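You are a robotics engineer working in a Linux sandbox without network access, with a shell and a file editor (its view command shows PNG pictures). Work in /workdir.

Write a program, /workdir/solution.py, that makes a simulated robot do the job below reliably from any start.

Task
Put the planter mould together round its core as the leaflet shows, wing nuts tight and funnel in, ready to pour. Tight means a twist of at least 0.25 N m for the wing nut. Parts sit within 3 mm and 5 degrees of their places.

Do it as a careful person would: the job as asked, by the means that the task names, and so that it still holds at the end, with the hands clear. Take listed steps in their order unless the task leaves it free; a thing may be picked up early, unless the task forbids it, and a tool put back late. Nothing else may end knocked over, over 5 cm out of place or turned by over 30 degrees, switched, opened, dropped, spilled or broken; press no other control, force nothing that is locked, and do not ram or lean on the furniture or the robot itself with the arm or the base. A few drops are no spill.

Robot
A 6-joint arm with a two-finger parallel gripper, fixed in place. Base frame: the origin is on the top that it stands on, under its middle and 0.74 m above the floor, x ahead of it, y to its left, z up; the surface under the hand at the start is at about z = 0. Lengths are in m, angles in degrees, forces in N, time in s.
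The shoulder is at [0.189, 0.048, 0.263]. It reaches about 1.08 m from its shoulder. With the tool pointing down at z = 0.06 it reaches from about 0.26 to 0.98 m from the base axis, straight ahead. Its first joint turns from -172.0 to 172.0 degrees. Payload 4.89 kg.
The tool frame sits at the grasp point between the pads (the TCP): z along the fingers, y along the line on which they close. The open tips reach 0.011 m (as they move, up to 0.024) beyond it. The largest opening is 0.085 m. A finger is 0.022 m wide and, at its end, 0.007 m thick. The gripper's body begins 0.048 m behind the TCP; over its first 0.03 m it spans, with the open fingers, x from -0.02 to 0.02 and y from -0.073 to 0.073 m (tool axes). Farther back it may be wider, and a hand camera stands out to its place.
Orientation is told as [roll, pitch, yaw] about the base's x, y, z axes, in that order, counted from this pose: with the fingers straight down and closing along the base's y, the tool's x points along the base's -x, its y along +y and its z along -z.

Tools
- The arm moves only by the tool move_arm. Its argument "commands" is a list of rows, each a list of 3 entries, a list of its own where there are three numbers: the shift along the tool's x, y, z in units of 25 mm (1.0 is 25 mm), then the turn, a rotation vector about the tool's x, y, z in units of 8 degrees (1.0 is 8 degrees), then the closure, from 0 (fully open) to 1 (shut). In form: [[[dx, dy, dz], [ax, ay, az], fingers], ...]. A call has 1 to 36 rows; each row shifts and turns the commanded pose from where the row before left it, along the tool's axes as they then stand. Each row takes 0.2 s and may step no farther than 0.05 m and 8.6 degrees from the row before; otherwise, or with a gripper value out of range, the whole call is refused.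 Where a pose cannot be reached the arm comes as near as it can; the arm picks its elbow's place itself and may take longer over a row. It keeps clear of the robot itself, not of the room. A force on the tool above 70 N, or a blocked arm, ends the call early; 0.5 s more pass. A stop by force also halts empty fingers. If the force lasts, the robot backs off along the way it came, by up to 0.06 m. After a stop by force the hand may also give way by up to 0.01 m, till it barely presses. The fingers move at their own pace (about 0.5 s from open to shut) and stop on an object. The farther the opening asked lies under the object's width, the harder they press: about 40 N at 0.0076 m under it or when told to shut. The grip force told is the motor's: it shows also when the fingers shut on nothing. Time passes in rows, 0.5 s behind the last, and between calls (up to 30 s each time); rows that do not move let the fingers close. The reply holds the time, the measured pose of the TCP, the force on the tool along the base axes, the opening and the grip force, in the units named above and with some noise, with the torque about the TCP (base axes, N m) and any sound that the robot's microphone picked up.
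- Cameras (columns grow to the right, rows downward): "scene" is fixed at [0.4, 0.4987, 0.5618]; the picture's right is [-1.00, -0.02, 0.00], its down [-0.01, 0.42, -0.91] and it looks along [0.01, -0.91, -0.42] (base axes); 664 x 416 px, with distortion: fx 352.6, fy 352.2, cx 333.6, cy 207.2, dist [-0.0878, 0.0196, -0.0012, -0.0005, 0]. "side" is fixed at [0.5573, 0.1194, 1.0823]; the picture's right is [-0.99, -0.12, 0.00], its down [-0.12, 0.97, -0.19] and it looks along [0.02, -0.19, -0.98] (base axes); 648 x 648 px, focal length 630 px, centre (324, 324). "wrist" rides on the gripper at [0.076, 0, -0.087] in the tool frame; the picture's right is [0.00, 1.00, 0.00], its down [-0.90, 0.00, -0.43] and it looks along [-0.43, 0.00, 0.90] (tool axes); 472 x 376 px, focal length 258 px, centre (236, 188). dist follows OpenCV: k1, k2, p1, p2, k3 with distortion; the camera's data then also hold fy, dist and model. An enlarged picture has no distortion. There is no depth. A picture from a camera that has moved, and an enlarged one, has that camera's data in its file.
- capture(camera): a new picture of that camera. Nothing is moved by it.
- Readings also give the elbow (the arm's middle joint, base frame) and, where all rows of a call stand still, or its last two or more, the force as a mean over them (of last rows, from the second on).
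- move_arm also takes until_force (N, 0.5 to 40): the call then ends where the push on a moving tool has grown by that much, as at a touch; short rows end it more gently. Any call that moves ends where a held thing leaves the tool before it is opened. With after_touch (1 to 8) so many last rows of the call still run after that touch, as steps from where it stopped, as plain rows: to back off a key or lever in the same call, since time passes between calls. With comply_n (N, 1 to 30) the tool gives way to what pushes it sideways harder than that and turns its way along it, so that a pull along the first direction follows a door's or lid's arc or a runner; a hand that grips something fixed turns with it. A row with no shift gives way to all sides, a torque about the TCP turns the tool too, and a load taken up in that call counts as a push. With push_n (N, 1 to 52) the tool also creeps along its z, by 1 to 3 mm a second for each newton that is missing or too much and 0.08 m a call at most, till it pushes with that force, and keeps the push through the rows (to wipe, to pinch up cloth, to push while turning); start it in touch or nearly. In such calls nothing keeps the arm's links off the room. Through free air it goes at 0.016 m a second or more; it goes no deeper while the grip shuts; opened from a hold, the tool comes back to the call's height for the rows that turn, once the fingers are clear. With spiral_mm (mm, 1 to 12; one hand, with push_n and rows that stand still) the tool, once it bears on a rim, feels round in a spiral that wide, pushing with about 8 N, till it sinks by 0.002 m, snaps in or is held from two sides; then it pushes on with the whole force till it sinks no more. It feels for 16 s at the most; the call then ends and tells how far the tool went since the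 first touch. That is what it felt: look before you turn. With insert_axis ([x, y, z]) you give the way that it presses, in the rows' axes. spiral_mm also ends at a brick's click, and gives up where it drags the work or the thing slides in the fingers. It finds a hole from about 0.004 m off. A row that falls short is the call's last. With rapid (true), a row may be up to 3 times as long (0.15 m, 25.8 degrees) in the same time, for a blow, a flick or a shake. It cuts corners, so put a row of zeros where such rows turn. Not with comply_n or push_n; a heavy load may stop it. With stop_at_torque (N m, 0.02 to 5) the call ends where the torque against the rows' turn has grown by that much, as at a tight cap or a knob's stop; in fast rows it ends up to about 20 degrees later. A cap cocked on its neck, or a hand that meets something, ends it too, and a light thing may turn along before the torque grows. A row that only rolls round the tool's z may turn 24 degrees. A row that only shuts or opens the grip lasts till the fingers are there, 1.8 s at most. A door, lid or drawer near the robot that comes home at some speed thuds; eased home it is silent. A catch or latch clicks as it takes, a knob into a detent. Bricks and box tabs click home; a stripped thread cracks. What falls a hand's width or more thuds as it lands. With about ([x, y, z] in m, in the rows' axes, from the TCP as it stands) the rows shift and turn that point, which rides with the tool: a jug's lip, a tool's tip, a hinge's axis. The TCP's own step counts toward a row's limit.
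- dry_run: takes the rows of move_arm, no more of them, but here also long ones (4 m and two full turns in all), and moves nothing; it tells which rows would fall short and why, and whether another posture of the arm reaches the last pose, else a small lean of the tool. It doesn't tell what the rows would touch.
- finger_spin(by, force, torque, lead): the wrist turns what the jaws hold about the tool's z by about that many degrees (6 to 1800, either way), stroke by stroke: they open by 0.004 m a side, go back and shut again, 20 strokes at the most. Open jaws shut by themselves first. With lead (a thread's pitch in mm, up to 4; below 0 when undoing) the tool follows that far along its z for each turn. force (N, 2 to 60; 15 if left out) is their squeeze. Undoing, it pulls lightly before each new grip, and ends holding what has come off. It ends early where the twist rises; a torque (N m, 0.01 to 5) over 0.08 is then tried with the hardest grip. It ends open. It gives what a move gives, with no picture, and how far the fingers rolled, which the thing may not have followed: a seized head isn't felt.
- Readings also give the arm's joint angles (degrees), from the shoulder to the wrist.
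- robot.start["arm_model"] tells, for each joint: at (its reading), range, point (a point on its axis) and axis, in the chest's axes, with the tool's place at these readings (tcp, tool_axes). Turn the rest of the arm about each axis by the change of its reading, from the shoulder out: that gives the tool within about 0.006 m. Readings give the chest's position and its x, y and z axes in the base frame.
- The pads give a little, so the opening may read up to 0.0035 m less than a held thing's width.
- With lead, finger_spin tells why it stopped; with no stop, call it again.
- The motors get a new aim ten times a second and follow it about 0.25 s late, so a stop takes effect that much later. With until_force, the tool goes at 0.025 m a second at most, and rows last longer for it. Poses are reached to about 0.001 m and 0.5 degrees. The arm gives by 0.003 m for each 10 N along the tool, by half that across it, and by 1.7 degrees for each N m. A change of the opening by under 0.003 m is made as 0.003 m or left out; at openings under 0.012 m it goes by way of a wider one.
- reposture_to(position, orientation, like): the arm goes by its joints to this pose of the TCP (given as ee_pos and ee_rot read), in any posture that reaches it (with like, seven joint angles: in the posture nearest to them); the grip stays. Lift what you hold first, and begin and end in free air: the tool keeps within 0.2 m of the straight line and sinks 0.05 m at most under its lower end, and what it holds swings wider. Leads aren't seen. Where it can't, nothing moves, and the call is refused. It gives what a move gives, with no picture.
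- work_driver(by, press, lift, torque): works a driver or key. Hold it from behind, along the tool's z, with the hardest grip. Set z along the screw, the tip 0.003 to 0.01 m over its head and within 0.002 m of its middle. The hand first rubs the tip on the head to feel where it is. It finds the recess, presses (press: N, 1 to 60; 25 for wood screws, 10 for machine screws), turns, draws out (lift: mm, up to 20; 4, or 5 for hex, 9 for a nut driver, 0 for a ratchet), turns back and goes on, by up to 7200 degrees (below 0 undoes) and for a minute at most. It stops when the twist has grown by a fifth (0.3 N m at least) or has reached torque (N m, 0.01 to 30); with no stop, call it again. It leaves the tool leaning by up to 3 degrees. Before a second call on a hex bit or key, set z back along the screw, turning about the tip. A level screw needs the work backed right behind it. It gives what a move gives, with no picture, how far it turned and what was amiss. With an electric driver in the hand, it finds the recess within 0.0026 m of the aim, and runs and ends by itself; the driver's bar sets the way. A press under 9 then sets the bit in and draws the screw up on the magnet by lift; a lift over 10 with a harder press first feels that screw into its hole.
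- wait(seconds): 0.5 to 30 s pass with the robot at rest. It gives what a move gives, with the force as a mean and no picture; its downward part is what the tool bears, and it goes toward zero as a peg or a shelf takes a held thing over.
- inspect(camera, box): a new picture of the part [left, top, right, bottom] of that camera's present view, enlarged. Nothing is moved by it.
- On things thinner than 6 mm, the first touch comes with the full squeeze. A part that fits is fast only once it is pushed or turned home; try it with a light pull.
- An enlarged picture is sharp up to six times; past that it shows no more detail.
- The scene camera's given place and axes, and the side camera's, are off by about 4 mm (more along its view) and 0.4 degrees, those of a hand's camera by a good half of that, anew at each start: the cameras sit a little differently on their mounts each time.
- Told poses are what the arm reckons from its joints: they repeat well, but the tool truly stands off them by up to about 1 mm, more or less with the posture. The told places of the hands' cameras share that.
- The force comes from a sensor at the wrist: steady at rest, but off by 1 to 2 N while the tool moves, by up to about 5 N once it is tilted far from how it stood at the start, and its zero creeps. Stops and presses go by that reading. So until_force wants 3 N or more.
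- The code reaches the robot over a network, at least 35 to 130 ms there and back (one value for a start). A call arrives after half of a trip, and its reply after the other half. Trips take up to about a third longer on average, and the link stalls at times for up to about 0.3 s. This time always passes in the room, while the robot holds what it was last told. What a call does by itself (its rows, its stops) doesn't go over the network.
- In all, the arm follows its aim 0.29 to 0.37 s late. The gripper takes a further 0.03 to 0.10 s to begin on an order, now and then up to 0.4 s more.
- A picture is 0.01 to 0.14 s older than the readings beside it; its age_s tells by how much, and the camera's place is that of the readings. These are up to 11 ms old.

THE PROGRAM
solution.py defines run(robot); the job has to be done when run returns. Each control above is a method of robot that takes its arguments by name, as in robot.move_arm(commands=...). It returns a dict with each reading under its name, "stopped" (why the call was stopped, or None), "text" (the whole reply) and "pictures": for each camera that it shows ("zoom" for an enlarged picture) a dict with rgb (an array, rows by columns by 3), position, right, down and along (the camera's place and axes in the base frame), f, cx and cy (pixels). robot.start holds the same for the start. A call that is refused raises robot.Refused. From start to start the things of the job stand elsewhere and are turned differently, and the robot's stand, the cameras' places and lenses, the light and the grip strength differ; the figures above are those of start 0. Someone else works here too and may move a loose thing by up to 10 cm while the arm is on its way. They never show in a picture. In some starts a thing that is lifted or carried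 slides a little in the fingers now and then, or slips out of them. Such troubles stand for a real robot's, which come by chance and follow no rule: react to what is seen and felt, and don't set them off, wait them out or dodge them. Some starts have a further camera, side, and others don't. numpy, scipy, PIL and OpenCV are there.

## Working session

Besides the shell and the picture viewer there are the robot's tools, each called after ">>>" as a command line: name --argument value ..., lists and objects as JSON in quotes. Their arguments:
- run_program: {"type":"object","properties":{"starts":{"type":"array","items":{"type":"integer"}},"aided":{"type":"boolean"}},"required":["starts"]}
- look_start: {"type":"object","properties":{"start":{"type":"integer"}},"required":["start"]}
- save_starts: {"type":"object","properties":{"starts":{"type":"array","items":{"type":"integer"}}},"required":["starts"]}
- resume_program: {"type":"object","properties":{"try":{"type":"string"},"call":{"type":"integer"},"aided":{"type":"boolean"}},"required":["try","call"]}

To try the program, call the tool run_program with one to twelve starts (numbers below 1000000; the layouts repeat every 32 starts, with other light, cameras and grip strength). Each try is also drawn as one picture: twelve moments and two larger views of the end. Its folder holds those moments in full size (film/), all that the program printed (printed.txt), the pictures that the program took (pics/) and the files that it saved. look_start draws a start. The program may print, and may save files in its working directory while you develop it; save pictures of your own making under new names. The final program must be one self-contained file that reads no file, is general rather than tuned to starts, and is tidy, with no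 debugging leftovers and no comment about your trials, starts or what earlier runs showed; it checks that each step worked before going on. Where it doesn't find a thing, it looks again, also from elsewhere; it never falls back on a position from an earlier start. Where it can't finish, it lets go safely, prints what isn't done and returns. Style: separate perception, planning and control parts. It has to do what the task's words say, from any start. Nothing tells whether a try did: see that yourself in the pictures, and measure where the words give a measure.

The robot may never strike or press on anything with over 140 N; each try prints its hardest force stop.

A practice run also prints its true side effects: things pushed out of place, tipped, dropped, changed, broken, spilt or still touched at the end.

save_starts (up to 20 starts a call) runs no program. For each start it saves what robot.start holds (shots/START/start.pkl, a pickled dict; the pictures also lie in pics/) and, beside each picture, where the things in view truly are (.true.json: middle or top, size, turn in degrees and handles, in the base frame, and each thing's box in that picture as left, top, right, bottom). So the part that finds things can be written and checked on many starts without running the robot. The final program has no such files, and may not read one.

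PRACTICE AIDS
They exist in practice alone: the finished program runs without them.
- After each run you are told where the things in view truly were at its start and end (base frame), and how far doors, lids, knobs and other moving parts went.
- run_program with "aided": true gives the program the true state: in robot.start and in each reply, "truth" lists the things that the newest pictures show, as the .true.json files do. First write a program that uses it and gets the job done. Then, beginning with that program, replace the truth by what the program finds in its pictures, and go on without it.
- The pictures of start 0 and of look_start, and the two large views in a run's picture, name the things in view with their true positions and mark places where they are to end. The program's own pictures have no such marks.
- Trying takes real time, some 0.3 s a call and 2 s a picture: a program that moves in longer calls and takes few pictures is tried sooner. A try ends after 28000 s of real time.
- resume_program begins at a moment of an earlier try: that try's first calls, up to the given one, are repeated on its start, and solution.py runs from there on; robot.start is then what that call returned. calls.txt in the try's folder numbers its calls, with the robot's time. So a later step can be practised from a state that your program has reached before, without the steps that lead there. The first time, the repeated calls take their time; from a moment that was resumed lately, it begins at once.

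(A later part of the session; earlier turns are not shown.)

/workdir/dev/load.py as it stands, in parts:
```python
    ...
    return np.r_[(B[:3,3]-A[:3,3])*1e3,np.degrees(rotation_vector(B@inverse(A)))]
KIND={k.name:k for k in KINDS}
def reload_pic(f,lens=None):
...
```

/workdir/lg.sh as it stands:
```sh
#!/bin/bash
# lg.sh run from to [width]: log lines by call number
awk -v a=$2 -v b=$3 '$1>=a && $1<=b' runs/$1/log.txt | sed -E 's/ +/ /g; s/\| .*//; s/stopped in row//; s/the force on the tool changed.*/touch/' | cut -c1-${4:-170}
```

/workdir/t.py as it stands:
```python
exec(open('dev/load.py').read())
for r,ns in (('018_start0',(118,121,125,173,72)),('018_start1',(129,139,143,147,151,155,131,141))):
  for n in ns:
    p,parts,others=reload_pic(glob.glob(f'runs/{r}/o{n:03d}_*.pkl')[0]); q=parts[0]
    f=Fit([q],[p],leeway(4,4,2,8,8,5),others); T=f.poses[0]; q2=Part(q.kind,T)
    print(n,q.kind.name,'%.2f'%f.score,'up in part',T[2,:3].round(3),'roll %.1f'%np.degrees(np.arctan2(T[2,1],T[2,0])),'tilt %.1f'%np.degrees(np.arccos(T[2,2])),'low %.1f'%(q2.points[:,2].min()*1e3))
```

```bash
cd /workdir && sed -i "s/KIND={k.name:k for k in KINDS}/KIND={k.name:k for k in KINDS+[LEAFLET]}/" dev/load.py && python3 t.py; grep -n "fell short\|##" runs/018_start0/log.txt | cut -c1-220 | head -40; ls runs/018_start0 | head -20
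```

```text
118 side piece 0.95 up in part [-0.98  0.19  0.  ] roll 168.8 tilt 89.9 low -1.6
121 side piece 0.62 up in part [-0.97 -0.2  -0.11] roll -168.7 tilt 96.2 low -2.9
125 side piece 0.60 up in part [-0.98 -0.2  -0.01] roll -168.6 tilt 90.3 low -2.0
173 side piece 0.93 up in part [-0.98  0.19  0.01] roll 168.8 tilt 89.6 low -1.8
72 side piece 0.92 up in part [ 1.   -0.    0.01] roll -0.0 tilt 89.5 low -0.6
129 wing nut 0.77 up in part [-0.17  0.98 -0.11] roll 99.7 tilt 96.4 low -3.6
139 wing nut 0.86 up in part [ 0.03  0.99 -0.11] roll 88.3 tilt 96.6 low -0.2
143 wing nut 0.89 up in part [ 0.25  0.96 -0.11] roll 75.3 tilt 96.3 low -0.8
147 wing nut 0.90 up in part [ 0.26  0.96 -0.12] roll 74.9 tilt 96.7 low -0.4
151 wing nut 0.77 up in part [ 0.1   0.99 -0.12] roll 84.2 tilt 97.0 low -1.1
155 wing nut 0.82 up in part [ 0.25  0.96 -0.11] roll 75.2 tilt 96.1 low -0.2
131 wing nut 0.74 up in part [-0.28  0.94 -0.17] roll 106.5 tilt 99.8 low -3.7
141 wing nut 0.85 up in part [ 0.    0.99 -0.12] roll 89.8 tilt 96.8 low -0.9
107: 115   170   22 ## Trying again: the side piece slipped out of the fingers.
238: 264   410   38 ## Trying again: stopped on the way: stopped in row 3: the held thing left the tool; the commanded pose is now the measured one.
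249: 273   422   40 ## Trying again: the side piece is not where it was seen.
318: 348   527   56    mv 19  z338.7 off [-0.3  0.3  0.6  0.4  0.1  0.2] F [-0.3 -1.2  0.4] Tz -0.06 w82.3 q6 58 STOP the arm fell short
319: 348   527   56 ## Trying again: stopped on the way: the arm fell short.
375: 408   618   68    mv 59  z360.3 off [ 0.1  0.3  0.  -0.  -0.   0.2] F [-0.3 -0.9 -0.2] Tz -0.02 w82.3 q6 -134 STOP the arm fell short
376: 408   618   68 ## Trying again: stopped on the way: the arm fell short.
379: 409   619   68    mv 9  z356.4 off [ 0.4  0.2  0.5  0.   0.2 -0.2] F [-0.8 -0.7 -0.2] Tz 0.00 w82.3 q6 -134 STOP the arm fell short
380: 409   619   68 ## Trying again: stopped on the way: the arm fell short.
480: 517   760   91    mv 26  z305.5 off [0. 0. 0. 0. 0. 0.] F [-0.3 -1.   0.8] Tz -0.05 w82.3 q6 -12 STOP the arm fell short
481: 517   760   91 ## Trying again: stopped on the way: the arm fell short.
523: 562   834  101    mv 35  z346.6 off [-0.4  0.1  1.5  0.2 -0.  -0. ] F [-0.2 -0.9  0.4] Tz -0.02 w82.3 q6 4 STOP the arm fell short
524: 562   834  101 ## Trying again: stopped on the way: the arm fell short.
565: 607   908  111    mv 35  z345.2 off [ 0.6 -1.2 -0.5  0.3 -0.4  0. ] F [ 0.  -1.3  0.8] Tz -0.04 w82.3 q6 3 STOP the arm fell short
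566: 607   908  111 ## Trying again: stopped on the way: the arm fell short.
610: 653   976  122    mv 40  z330.0 off [-0.1 -0.3  1.2  0.4  0.1 -0.1] F [-0.2 -1.4  0.5] Tz -0.02 w82.3 q6 -106 STOP the arm fell short
611: 653   976  122 ## Trying again: stopped on the way: the arm fell short.
796: 853  1248  172    mv 39  z305.8 off [-0.4 -0.3 -1.   0.1  0.  -0.2] F [ 0.  -1.1  0.9] Tz -0.03 w82.3 q6 -82 STOP the arm fell short
797: 853  1248  172 ## Trying again: stopped on the way: the arm fell short.
846: 902  1321  185    mv 35  z305.5 off [ 0.1 -0.3 -0.7  0.1  0.1 -0.1] F [ 0.1 -0.5  1.2] Tz -0.05 w82.3 q6 -39 STOP the arm fell short
847: 902  1321  185 ## Trying again: stopped on the way: the arm fell short.
884: 943  1385  194    mv 32  z327.8 off [-0.3 -0.9 -0.4 -0.1 -0.1 -0.1] F [-0.2 -0.2  0.3] Tz 0.01 w82.3 q6 -94 STOP the arm fell short
885: 943  1385  194 ## Trying again: stopped on the way: the arm fell short.
931: 990  1456  206    mv 37  z308.1 off [ 0.  -0.2  1.2 -0.2 -0.1 -0. ] F [-0.4 -0.2 -0.1] Tz -0.02 w82.3 q6 -44 STOP the arm fell short
932: 990  1456  206 ## Trying again: stopped on the way: the arm fell short.
933: 990  1456  206 ## Stopped: too many attempts failed. Not in place: side piece, collar, clamp bar, wing nut, wing nut, funnel.
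calls.txt
film
film.png
log.txt
o001_survey.jpg
o001_survey.pkl
o002_survey.jpg
o002_survey.pkl
o003_survey.jpg
o003_survey.pkl
o004_survey.jpg
o004_survey.pkl
o005_rec.jpg
o005_rec.pkl
o006_rec.jpg
o006_rec.pkl
o007_rec.jpg
o007_rec.pkl
o008_rec.jpg
o008_rec.pkl
```

View /workdir/start0/pics/000_scene.png

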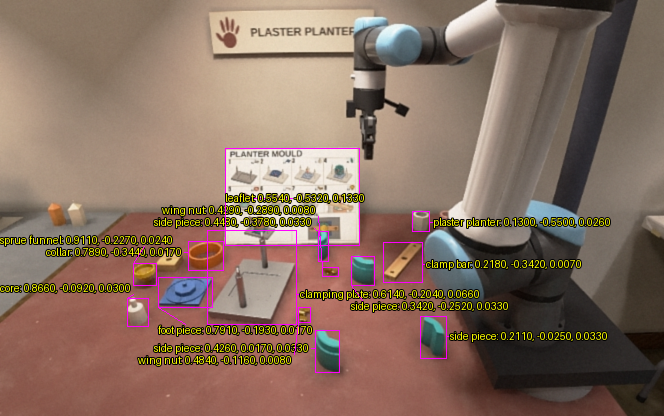

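```bash
cd /workdir && sed -n '340,352p;406,411p' runs/018_start0/calls.txt | cut -c1-400; ./lg.sh 018_start0 330 420 | grep -v "rec " | head -60
```

```text
340 515.1 s inspect
341 515.7 s inspect
342 518.3 s move_arm
343 518.4 s capture
344 518.6 s inspect
345 522.5 s move_arm
346 522.6 s capture
347 522.8 s inspect
348 526.7 s move_arm
349 533.0 s move_arm
350 533.1 s capture
351 533.3 s inspect
352 539.1 s move_arm
406 607.2 s inspect
407 615.5 s move_arm
408 617.7 s move_arm
409 618.9 s move_arm
410 621.4 s move_arm
411 621.5 s capture
 330 505 51 see [ 5. -508. 0.] 0.42 True tilt 20
 334 505 53 observed o159 eye [ 49. -483. 423.] foreign 689 
 335 510 53 see [ 364. -605. 0.] 0.42 True tilt 28
 337 510 53 observed o161 eye [ 158. -449. 337.] foreign 629 
 338 515 53 see [ 488. -227. 0.] 0.42 True tilt 0
 341 515 54 observed o163 eye [ 384. -202. 413.] foreign 617 
 342 518 54 see [ 716. -137. 0.] 0.42 True tilt 0
 344 518 55 observed o165 eye [ 611. -142. 412.] foreign 629 
 345 522 55 see [445. 121. 0.] 0.42 True tilt 20
 347 522 56 observed o167 eye [479. 162. 422.] foreign 629 
 348 527 56 mv 19 z338.7 off [-0.3 0.3 0.6 0.4 0.1 0.2] F [-0.3 -1.2 0.4] Tz -0.06 w82.3 q6 58 STOP the arm fell short
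 348 527 56 ## Trying again: stopped on the way: the arm fell short.
 348 527 56 == ADVANCE side piece
 348 527 56 sweep 0.3 False
 349 533 56 see [ 9. -196. 0.] 0.3 True tilt 28
 351 533 57 observed o169 eye [ 18. -355. 258.] foreign 630 
 352 539 57 see [ 112. -553. 0.] 0.3 True tilt 0
 355 539 57 observed o172 eye [ 86. -480. 295.] foreign 625 
 356 547 58 see [341. 63. 0.] 0.3 True tilt 28
 358 547 58 observed o174 eye [347. 150. 292.] foreign 623 
 359 554 58 see [ 887. -310. 0.] 0.3 True tilt 0
 362 554 59 observed o176 eye [ 812. -301. 294.] foreign 623 
 362 554 59 sweep 0.42 True
 363 556 59 see [ 890. -310. 0.] 0.42 True tilt 0
 367 556 60 observed o178 eye [ 785. -298. 412.] foreign 623 
 368 561 60 see [ 575. -280. 0.] 0.42 True tilt 0
 370 561 61 observed o180 eye [ 471. -252. 412.] foreign 614 
 371 564 61 see [ 262. -264. 0.] 0.42 True tilt 20
 376 564 62 observed o184 eye [ 268. -315. 423.] foreign 544 
 377 568 62 see [ 265. -539. 0.] 0.42 True tilt 1
 380 568 63 observed o187 eye [ 203. -452. 413.] foreign 544 
 381 572 63 see [ 5. -218. 0.] 0.42 True tilt 28
 384 572 64 observed o190 eye [ 18. -343. 405.] foreign 461 
 385 578 64 see [358. 99. 0.] 0.42 True tilt 0
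 387 578 65 observed o192 eye [353. 205. 408.] foreign 461 
 388 584 65 see [1036. 38. 0.] 0.42 True tilt 20
 390 584 65 observed o194 eye [992. 63. 422.] foreign 452 
 391 587 66 see [773. 81. 0.] 0.42 True tilt 0
 394 587 66 observed o197 eye [872. 119. 412.] foreign 440 
 395 594 66 see [ 677. -536. 0.] 0.42 True tilt 0
 397 594 67 observed o198 eye [ 783. -529. 412.] foreign 440 
 398 596 67 see [1025. -494. 0.] 0.42 True tilt 35
 401 596 67 observed o201 eye [ 903. -401. 396.] foreign 440 
 403 606 68 see [ -46. -556. 0.] 0.42 True tilt 20
 406 606 68 observed o204 eye [ 87. -475. 393.] foreign 440 
 408 618 68 mv 59 z360.3 off [ 0.1 0.3 0. -0. -0. 0.2] F [-0.3 -0.9 -0.2] Tz -0.02 w82.3 q6 -134 STOP the arm fell short
 408 618 68 ## Trying again: stopped on the way: the arm fell short.
 408 618 68 == ADVANCE side piece
 408 618 68 sweep 0.3 False
 409 619 68 mv 9 z356.4 off [ 0.4 0.2 0.5 0. 0.2 -0.2] F [-0.8 -0.7 -0.2] Tz 0.00 w82.3 q6 -134 STOP the arm fell short
 409 619 68 ## Trying again: stopped on the way: the arm fell short.
 409 619 68 == ADVANCE side piece
 409 619 68 sweep 0.3 False
 410 621 69 see [340. 62. 0.] 0.3 True tilt 20
 415 621 70 observed o209 eye [394. 157. 284.] foreign 469 
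 416 630 70 see [ 3. -206. 0.] 0.3 True tilt 28
 418 630 70 observed o211 eye [ -1. -331. 277.] foreign 495 
 419 635 70 see [ 123. -554. 0.] 0.3 True tilt 0
```

```bash
cd /workdir && grep -n "ADVANCE" runs/018_start1/log.txt | cut -c1-60 | tr '\n' ';'; echo; ./lg.sh 018_start1 330 400 150 | grep -v "observe\|rec " | head -70
```

```text
50:  63    79   16 == ADVANCE foot piece;59:  71    89   18 == ADVANCE foot piece;80:  94   116   23 == ADVANCE core;104: 120   148   26 == ADVANCE side piece;129: 143   181   28 == ADVANCE side piece;149: 165   209   30 == ADVANCE side piece;173: 190   248   33 == ADVANCE side piece;189: 210   280   35 == ADVANCE side piece;211: 234   310   36 == ADVANCE collar;235: 260   342   40 == ADVANCE clamp bar;252: 278   374   42 == ADVANCE wing nut;266: 295   406   43 == ADVANCE wing nut;350: 394   578   45 == ADVANCE wing nut;364: 411   603   46 == ADVANCE wing nut;381: 434   642   48 == ADVANCE wing nut;397: 457   681   50 == ADVANCE wing nut;415: 478   720   52 == ADVANCE wing nut;428: 495   746   55 == ADVANCE wing nut;518: 600   927   56 == ADVANCE funnel;
 330 470 44 mv 15 {'stop_at_torque': 0.15} z150.6 off [ 0.4 0.3 2.9 -0.3 0.2 -0.3] F [ 0. -0.1 3.2] Tz 0.02 w18.5 q6 90 
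 331 471 44 mv 1 z149.6 off [ 0.4 0.2 1.9 -0.3 0.2 -0.3] F [0.4 0.3 0.3] Tz -0.02 w54.3 q6 90 
 332 472 44 mv 1 z150.6 off [ 0.5 0.6 1.4 -0.3 0.2 -0.3] F [0.1 0.2 0.2] Tz -0.03 w54.3 q6 90 
 334 476 44 mv 1 z151.6 off [ 0.7 0.6 2.4 0.1 -0. -0.1] F [-0.1 0.3 1.5] Tz -0.02 w18.5 q6 -90 
 335 476 44 mv 1 z151.6 off [ 0.7 0.6 3.9 0.1 -0. -0.1] F [-1. 1.5 5.9] Tz -0.03 w18.5 q6 -90 
 336 481 44 mv 16 {'stop_at_torque': 0.15} z151.0 off [-0. 0.4 3.3 -0.1 0. -0.2] F [-2.1 -1.8 2.7] Tz 0.03 w18.5 q6 90 
 337 482 44 mv 1 z151.0 off [-0. 0.5 3.3 -0.1 0. -0.2] F [0.1 0.3 0. ] Tz -0.02 w54.0 q6 90 
 338 483 44 mv 1 z151.0 off [ 0.2 0.7 1.8 -0.2 0.1 -0.2] F [0. 0.2 0.1] Tz -0.02 w54.0 q6 90 
 340 487 44 mv 1 z151.1 off [ 0.3 0.8 1.9 0. -0.2 -0.2] F [-0.1 0.4 0.4] Tz -0.04 w18.5 q6 -90 
 341 488 44 mv 1 z151.1 off [ 0.3 0.8 3.4 0. -0.2 -0.2] F [-0.8 1. 3.1] Tz -0.04 w18.5 q6 -90 
 342 493 44 mv 16 {'stop_at_torque': 0.15} z150.5 off [ 0.6 0.9 2.8 -0.1 0.2 -0.4] F [-0.1 1.5 2.7] Tz 0.03 w18.5 q6 90 
 343 494 44 mv 1 z149.3 off [ 0.6 0.7 1.6 -0. 0.2 -0.4] F [-0.2 0.3 0. ] Tz -0.01 w54.0 q6 90 
 344 495 44 mv 1 z151.3 off [ 0.7 0.6 2.1 -0.1 0.2 -0.4] F [-0.1 0.5 0.2] Tz -0.02 w54.0 q6 90 
 346 499 44 mv 1 z151.4 off [ 0.7 0.8 2.2 -0.3 -0.1 -0.1] F [-0.1 0.1 1. ] Tz -0.01 w17.9 q6 -90 
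 347 500 44 mv 1 z151.4 off [ 0.7 0.8 3.7 -0.3 -0.1 -0.1] F [-0.6 1.1 5.1] Tz -0.01 w17.9 q6 -90 
 348 503 44 mv 15 {'stop_at_torque': 0.15} z150.8 off [ 0.4 0.6 3.1 -0.2 0.1 -0.3] F [0.2 0.7 2.5] Tz 0.03 w17.9 q6 90 
 349 504 44 mv 1 z149.6 off [ 0.4 0.7 1.9 -0.2 0.1 -0.3] F [ 0.1 0.3 -0.2] Tz -0.02 w54.0 q6 90 
 350 505 44 mv 1 z150.9 off [ 0.2 0.6 1.7 -0.2 0.1 -0.3] F [-0.1 0.3 -0.4] Tz -0.02 w54.0 q6 90 
 352 509 44 mv 1 z151.8 off [ 0.2 0.4 2.6 -0.2 -0.3 -0.3] F [ 0.4 -0.2 1. ] Tz -0.04 w17.9 q6 -90 
 353 510 44 mv 1 z151.8 off [ 0.2 0.4 4.1 -0.2 -0.3 -0.3] F [-0.6 1.1 5.5] Tz -0.04 w17.9 q6 -90 
 354 514 44 mv 15 {'stop_at_torque': 0.15} z151.2 off [ 0.4 0.3 3.5 -0.1 0.3 -0.4] F [-0.7 2.3 5.3] Tz 0.00 w17.9 q6 90 
 355 516 44 mv 1 z151.2 off [ 0.4 0.3 3.5 -0.1 0.3 -0.4] F [-0.4 0.6 0.2] Tz -0.03 w53.5 q6 90 
 356 517 44 mv 1 z151.2 off [ 0.5 0.2 2. -0.1 0.3 -0.4] F [-0.3 0.7 0.1] Tz -0.05 w53.5 q6 90 
 358 520 44 mv 1 z151.2 off [ 0.6 0.5 2. -0.2 -0.2 -0.3] F [ 0. -0.1 0. ] Tz -0.03 w17.9 q6 -90 
 359 521 44 mv 1 z151.2 off [ 0.6 0.5 3.5 -0.2 -0.2 -0.3] F [-0.6 0.6 2.8] Tz -0.03 w17.9 q6 -90 
 360 525 44 mv 16 {'stop_at_torque': 0.15} z150.6 off [ 0.2 0.3 2.9 -0.1 0.4 -0.4] F [-2.4 -0.7 2.6] Tz 0.01 w17.9 q6 90 
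 361 526 44 mv 1 z149.5 off [ 1. 0.9 1.8 -0.1 -0.3 -0.4] F [0.4 0.5 0.2] Tz -0.02 w53.5 q6 90 
 362 527 44 mv 1 z151.1 off [ 0.6 0.4 1.9 -0.1 -0.3 -0.4] F [0.3 0.4 0. ] Tz -0.02 w53.5 q6 90 
 364 531 44 mv 1 z151.6 off [ 0.6 0.4 2.4 -0.3 0. -0.2] F [0.4 0.3 1.8] Tz -0.02 w17.6 q6 -90 
 365 532 44 mv 1 z151.6 off [ 0.6 0.4 3.9 -0.3 0. -0.2] F [-0.5 1.2 5.9] Tz -0.03 w17.6 q6 -90 
 366 536 44 mv 16 {'stop_at_torque': 0.15} z151.0 off [ 0.8 0.4 3.3 0. 0.1 -0.5] F [-0.4 0.8 3. ] Tz 0.03 w17.6 q6 90 
 367 537 44 mv 1 z149.8 off [ 0.9 0.5 2.1 0. 0.1 -0.5] F [0.2 0.5 0.6] Tz -0.03 w54.3 q6 90 
 368 538 44 mv 1 z150.8 off [ 0.7 0.3 1.6 0. 0.1 -0.5] F [0.1 0.2 0.2] Tz -0.03 w54.3 q6 90 
 370 542 44 mv 1 z150.8 off [ 0.6 0.6 1.6 -0.3 0. -0.2] F [0.6 0.3 0.2] Tz -0.03 w17.6 q6 -90 
 371 543 44 mv 1 z150.8 off [ 0.6 0.6 3.1 -0.3 0. -0.2] F [-0.2 1. 2.9] Tz -0.03 w17.6 q6 -90 
 372 547 44 mv 15 {'stop_at_torque': 0.15} z150.1 off [ 0.5 0.4 2.4 -0.1 0.2 -0.4] F [-0.3 0.6 3. ] Tz 0.03 w17.6 q6 90 
 373 548 44 mv 1 z149.2 off [ 0.6 0.4 1.5 -0.1 0.2 -0.4] F [-0.2 0.4 0.1] Tz -0.03 w54.3 q6 90 
 374 549 44 mv 1 z151.3 off [ 0.3 0.2 2.1 -0.1 0.2 -0.4] F [-0.3 0.2 -0.2] Tz -0.04 w54.3 q6 90 
 376 552 45 mv 1 z151.3 off [ 0.3 0.4 2.1 -0.2 -0.2 -0.1] F [ 0.5 -0.6 1.4] Tz -0.02 w17.1 q6 -90 
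 377 553 45 mv 1 z151.3 off [ 0.3 0.4 3.6 -0.2 -0.2 -0.1] F [-0.5 0.7 5.6] Tz -0.02 w17.1 q6 -90 
 378 557 45 mv 16 {'stop_at_torque': 0.15} z150.5 off [ 0.7 0.4 2.8 -0.2 0.2 -0.3] F [0.2 1.2 3. ] Tz 0.01 w17.1 q6 90 
 379 558 45 mv 1 z149.7 off [ 0.7 0.4 2. -0.2 0.2 -0.4] F [ 0.2 0.3 -0.3] Tz -0.01 w54.3 q6 90 
 380 559 45 mv 1 z150.7 off [ 0.8 0.3 1.5 -0.2 0.2 -0.4] F [ 0.4 0.4 -0.6] Tz -0.02 w54.3 q6 90 
 382 563 45 mv 1 z151.4 off [ 0.6 0.3 2.2 0. -0. -0.2] F [-0.1 0.9 1.3] Tz -0.04 w17.1 q6 -90 
 383 564 45 mv 1 z151.4 off [ 0.6 0.3 3.7 0. -0. -0.2] F [-1.1 1.7 5.9] Tz -0.03 w17.1 q6 -90 
 384 566 45 mv 16 {'stop_at_torque': 0.15} z151.6 off [0. 0. 0. 0. 0. 0.] F [0.1 0.1 0.7] Tz -0.21 w16.0 q6 -31 STOP  6: the torque grew by the amount
 385 567 45 mv 3 z151.8 off [ 0. 0. 0.2 -0.1 -0.1 0.7] F [-0.2 0. 0.4] Tz 0.11 w16.0 q6 -28 
 386 568 45 mv 3 z151.9 off [ 0. 0. 0.3 -0. 0. 0.9] F [0. 0. 0.3] Tz 0.17 w16.0 q6 -25 
 387 570 45 mv 3 z151.9 off [ 0. 0. 0.3 -0.1 0.1 0.9] F [-0.6 0.3 -0.4] Tz 0.16 w16.5 q6 -22 
 388 571 45 mv 3 z151.9 off [-0.1 0. 0.3 -0.1 0.1 1.2] F [-0.8 0.5 0.9] Tz 0.24 w16.5 q6 -18 
 389 572 45 mv 3 z151.9 off [-0.1 0.2 0.3 -0.1 0.1 1.2] F [-0.5 0.3 1. ] Tz 0.38 w16.5 q6 -15 
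 390 574 45 mv 3 z151.9 off [-0.1 0.2 0.3 -0.1 0.1 1.3] F [-0.8 0. 0.3] Tz 0.46 w16.5 q6 -12 
 391 575 45 mv 3 z151.9 off [-0.1 0.2 0.3 -0. 0.2 1.5] F [-0.7 0.7 1.2] Tz 0.48 w16.5 q6 -8 
 392 576 45 mv 1 z151.8 off [-0.1 0.2 0.2 -0. 0.2 0.5] F [ 0.2 0.1 -0.2] Tz -0.03 w53.5 q6 -7 
 394 578 45 fit o138 confirm wing 0.41/0.38 [-0.1 -1. -0.7 0.1 -0.1 1.2]
 394 578 45 == ADVANCE wing nut
 395 581 45 see [ 747. -461. 8.] 0.28 True tilt 0
 397 581 46 plan width 42 slant 97 tilt 0>0 stage wing@680,-360,8 y120 r1 effort 200
 399 585 46 fit o141 pick wing 0.82/0.84 [ 0.3 0.5 -0.4 0. -0. -0. ]
 400 588 46 mv 8 {'until_force': 8} z44.3 off [ 0.2 -0.8 0.6 0. -0.1 0.1] F [-0.2 0.6 0.3] Tz -0.03 w56.3 q6 -55 
```

```bash
cd /workdir && ./lg.sh 018_start0 100 125 170 | grep -v "rec "; ./lg.sh 018_start0 255 275 170 | grep -v "rec "
```

```text
 100 147 20 fit o060 both plat 0.87 [ 0.3 -0. 0.1 0. 0. 0. ]
 101 149 20 mv 1 z124.4 off [-0.4 0.6 -0.4 -0.2 0.2 0.2] F [-1. -0.3 0. ] Tz 0.00 w11.5 q6 79 
 102 152 20 mv 11 {'until_force': 8} z106.4 off [-0.5 -0.7 2.8 0. 0. -0.2] F [-1.6 -0.2 5.7] Tz 0.01 w11.5 q6 79 
 102 152 20 lowered 8 [ 0.1 -1.1 0.7 0.2 -0.2 -0.4]
 103 153 20 mv 1 z106.3 off [-0.5 -0.6 2.7 0. 0. -0.2] F [-0.9 -0.3 -0.2] Tz 0.00 w32.3 q6 79 
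 105 155 20 fit o061 confirm core 0.80/0.80 [ 0.2 -0.8 0.7 -0.2 0.1 -0. ]
 105 155 20 == ADVANCE side piece
 106 158 20 see [ 448. -377. 32.] 0.28 True tilt 0
 107 158 21 fit o062 observe side 0.83/0.82 [-1.5 1. 0.1 0. 0. 0. ]
 107 158 21 fit o063 observe wing 0.91 [ 0.1 -0.1 -0. 0. -0. 0.2]
 109 158 21 observed o066 eye [ 510. -343. 307.] foreign 401 
 109 158 22 plan width 19 slant 0 tilt 0>0 final effort 4
 111 163 22 fit o067 pick side 0.97 [-0.1 -0.1 -0.2 0. 0. -0. ]
 112 165 22 mv 8 {'until_force': 8} z99.7 off [-0.1 -0.7 0.2 0.2 0.2 0.1] F [-0.3 -0.5 -0.1] Tz 0.01 w32.3 q6 40 
 113 167 22 mv 6 {'until_force': 8} z79.4 off [-0.4 -1.4 0.2 -0. -0.1 0.2] F [-0.7 -0.2 -0.1] Tz 0.00 w32.3 q6 40 
 114 168 22 mv 1 z79.4 off [-0.3 -0.5 0.2 -0. -0.1 -0.3] F [-0.9 -0.5 -0.5] Tz 0.00 w18.9 q6 41 
 115 170 22 mv 4 z103.7 off [-0.6 -0.7 -0. -0. -0.1 -0.3] F [-0.9 -0.3 -1. ] Tz -0.02 w0.0 q6 41 STOP  4: the held thing left the tool; the commande
 115 170 22 ## Trying again: the side piece slipped out of the fingers.
 116 172 22 == ADVANCE side piece
 117 174 22 see [ 448. -379. 33.] 0.28 True tilt 0
 118 174 22 fit o068 observe wing 0.92 [-0. 0.1 -0. 0. 0. 0. ]
 119 174 23 observed o070 eye [ 411. -315. 308.] foreign 401 
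 120 180 23 see [ 498. -382. 13.] 0.28 True tilt 0
 121 180 23 fit o071 observe wing 0.93 [-0. 0.1 -0. -0. 0. -0.1]
 122 180 24 observed o073 eye [ 436. -423. 288.] foreign 401 
 122 180 25 plan width 65 slant 90 tilt 0>0 stage side@600,80,13 y-120 r1 effort 543
 124 184 25 fit o074 pick side 0.85 [ 0. -0. -0.2 -0. -0. 0. ]
 125 187 25 mv 8 {'until_force': 8} z42.1 off [ 0. -0.1 -0.4 0. 0.2 -0.1] F [-0.2 -0.4 -0.2] Tz 0.00 w82.3 q6 -47 
 255 398 37 see [440. 60. 32.] 0.28 True tilt 20
 257 398 37 observed o114 eye [470. 47. 315.] foreign 280 
 257 398 38 plan width 19 slant 0 tilt 0>0 final effort 4
 259 401 38 fit o115 pick side 0.96 [ 0.2 0.1 -0.6 0. 0. -0. ]
 260 404 38 mv 8 {'until_force': 8} z99.6 off [-0.9 0.1 0.3 0.1 0.1 0.2] F [-0.7 -0.7 0.4] Tz 0.00 w31.3 q6 -12 
 261 406 38 mv 6 {'until_force': 8} z79.3 off [-1.2 0.4 0.2 0.2 0.2 0.3] F [-0.4 -0.8 -0.4] Tz 0.00 w31.3 q6 -12 
 262 407 38 mv 1 z79.4 off [-1.3 0.4 0.3 0.2 0.2 0.4] F [-0.5 -0.4 0.1] Tz 0.00 w18.9 q6 -12 
 264 410 38 mv 3 z193.5 off [-2.1 -0. -0.1 0.1 0. 0.3] F [-1. -0.6 -0.5] Tz -0.03 w0.0 q6 -12 STOP  3: the held thing left the tool; the commande
 264 410 38 ## Trying again: stopped on the way:  3: the held thing left the tool; the commanded pose is now the measured one.
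 265 412 38 == ADVANCE side piece
 266 413 38 mv 1 z218.3 off [-2.3 0.4 0.2 -0. -0.2 0.4] F [-1. 0. -0.3] Tz 0.00 w0.0 q6 -6 
 266 413 38 see [440. 60. 33.] 0.28 True tilt 0
 268 413 39 observed o117 eye [366. 68. 308.] foreign 280 
 269 416 39 see [339. 61. 12.] 0.28 True tilt 0
 271 416 39 observed o119 eye [279. 100. 288.] foreign 280 
 271 416 40 plan width 65 slant 45 tilt 45>45 stage side@440,60,33 y60 r0 effort 106
 273 422 40 fit o120 pick side 0.34/0.35 FAIL [-0. 0. 0. 0. 0. 0.]
 273 422 40 ## Trying again: the side piece is not where it was seen.
 274 424 40 == ADVANCE side piece
```

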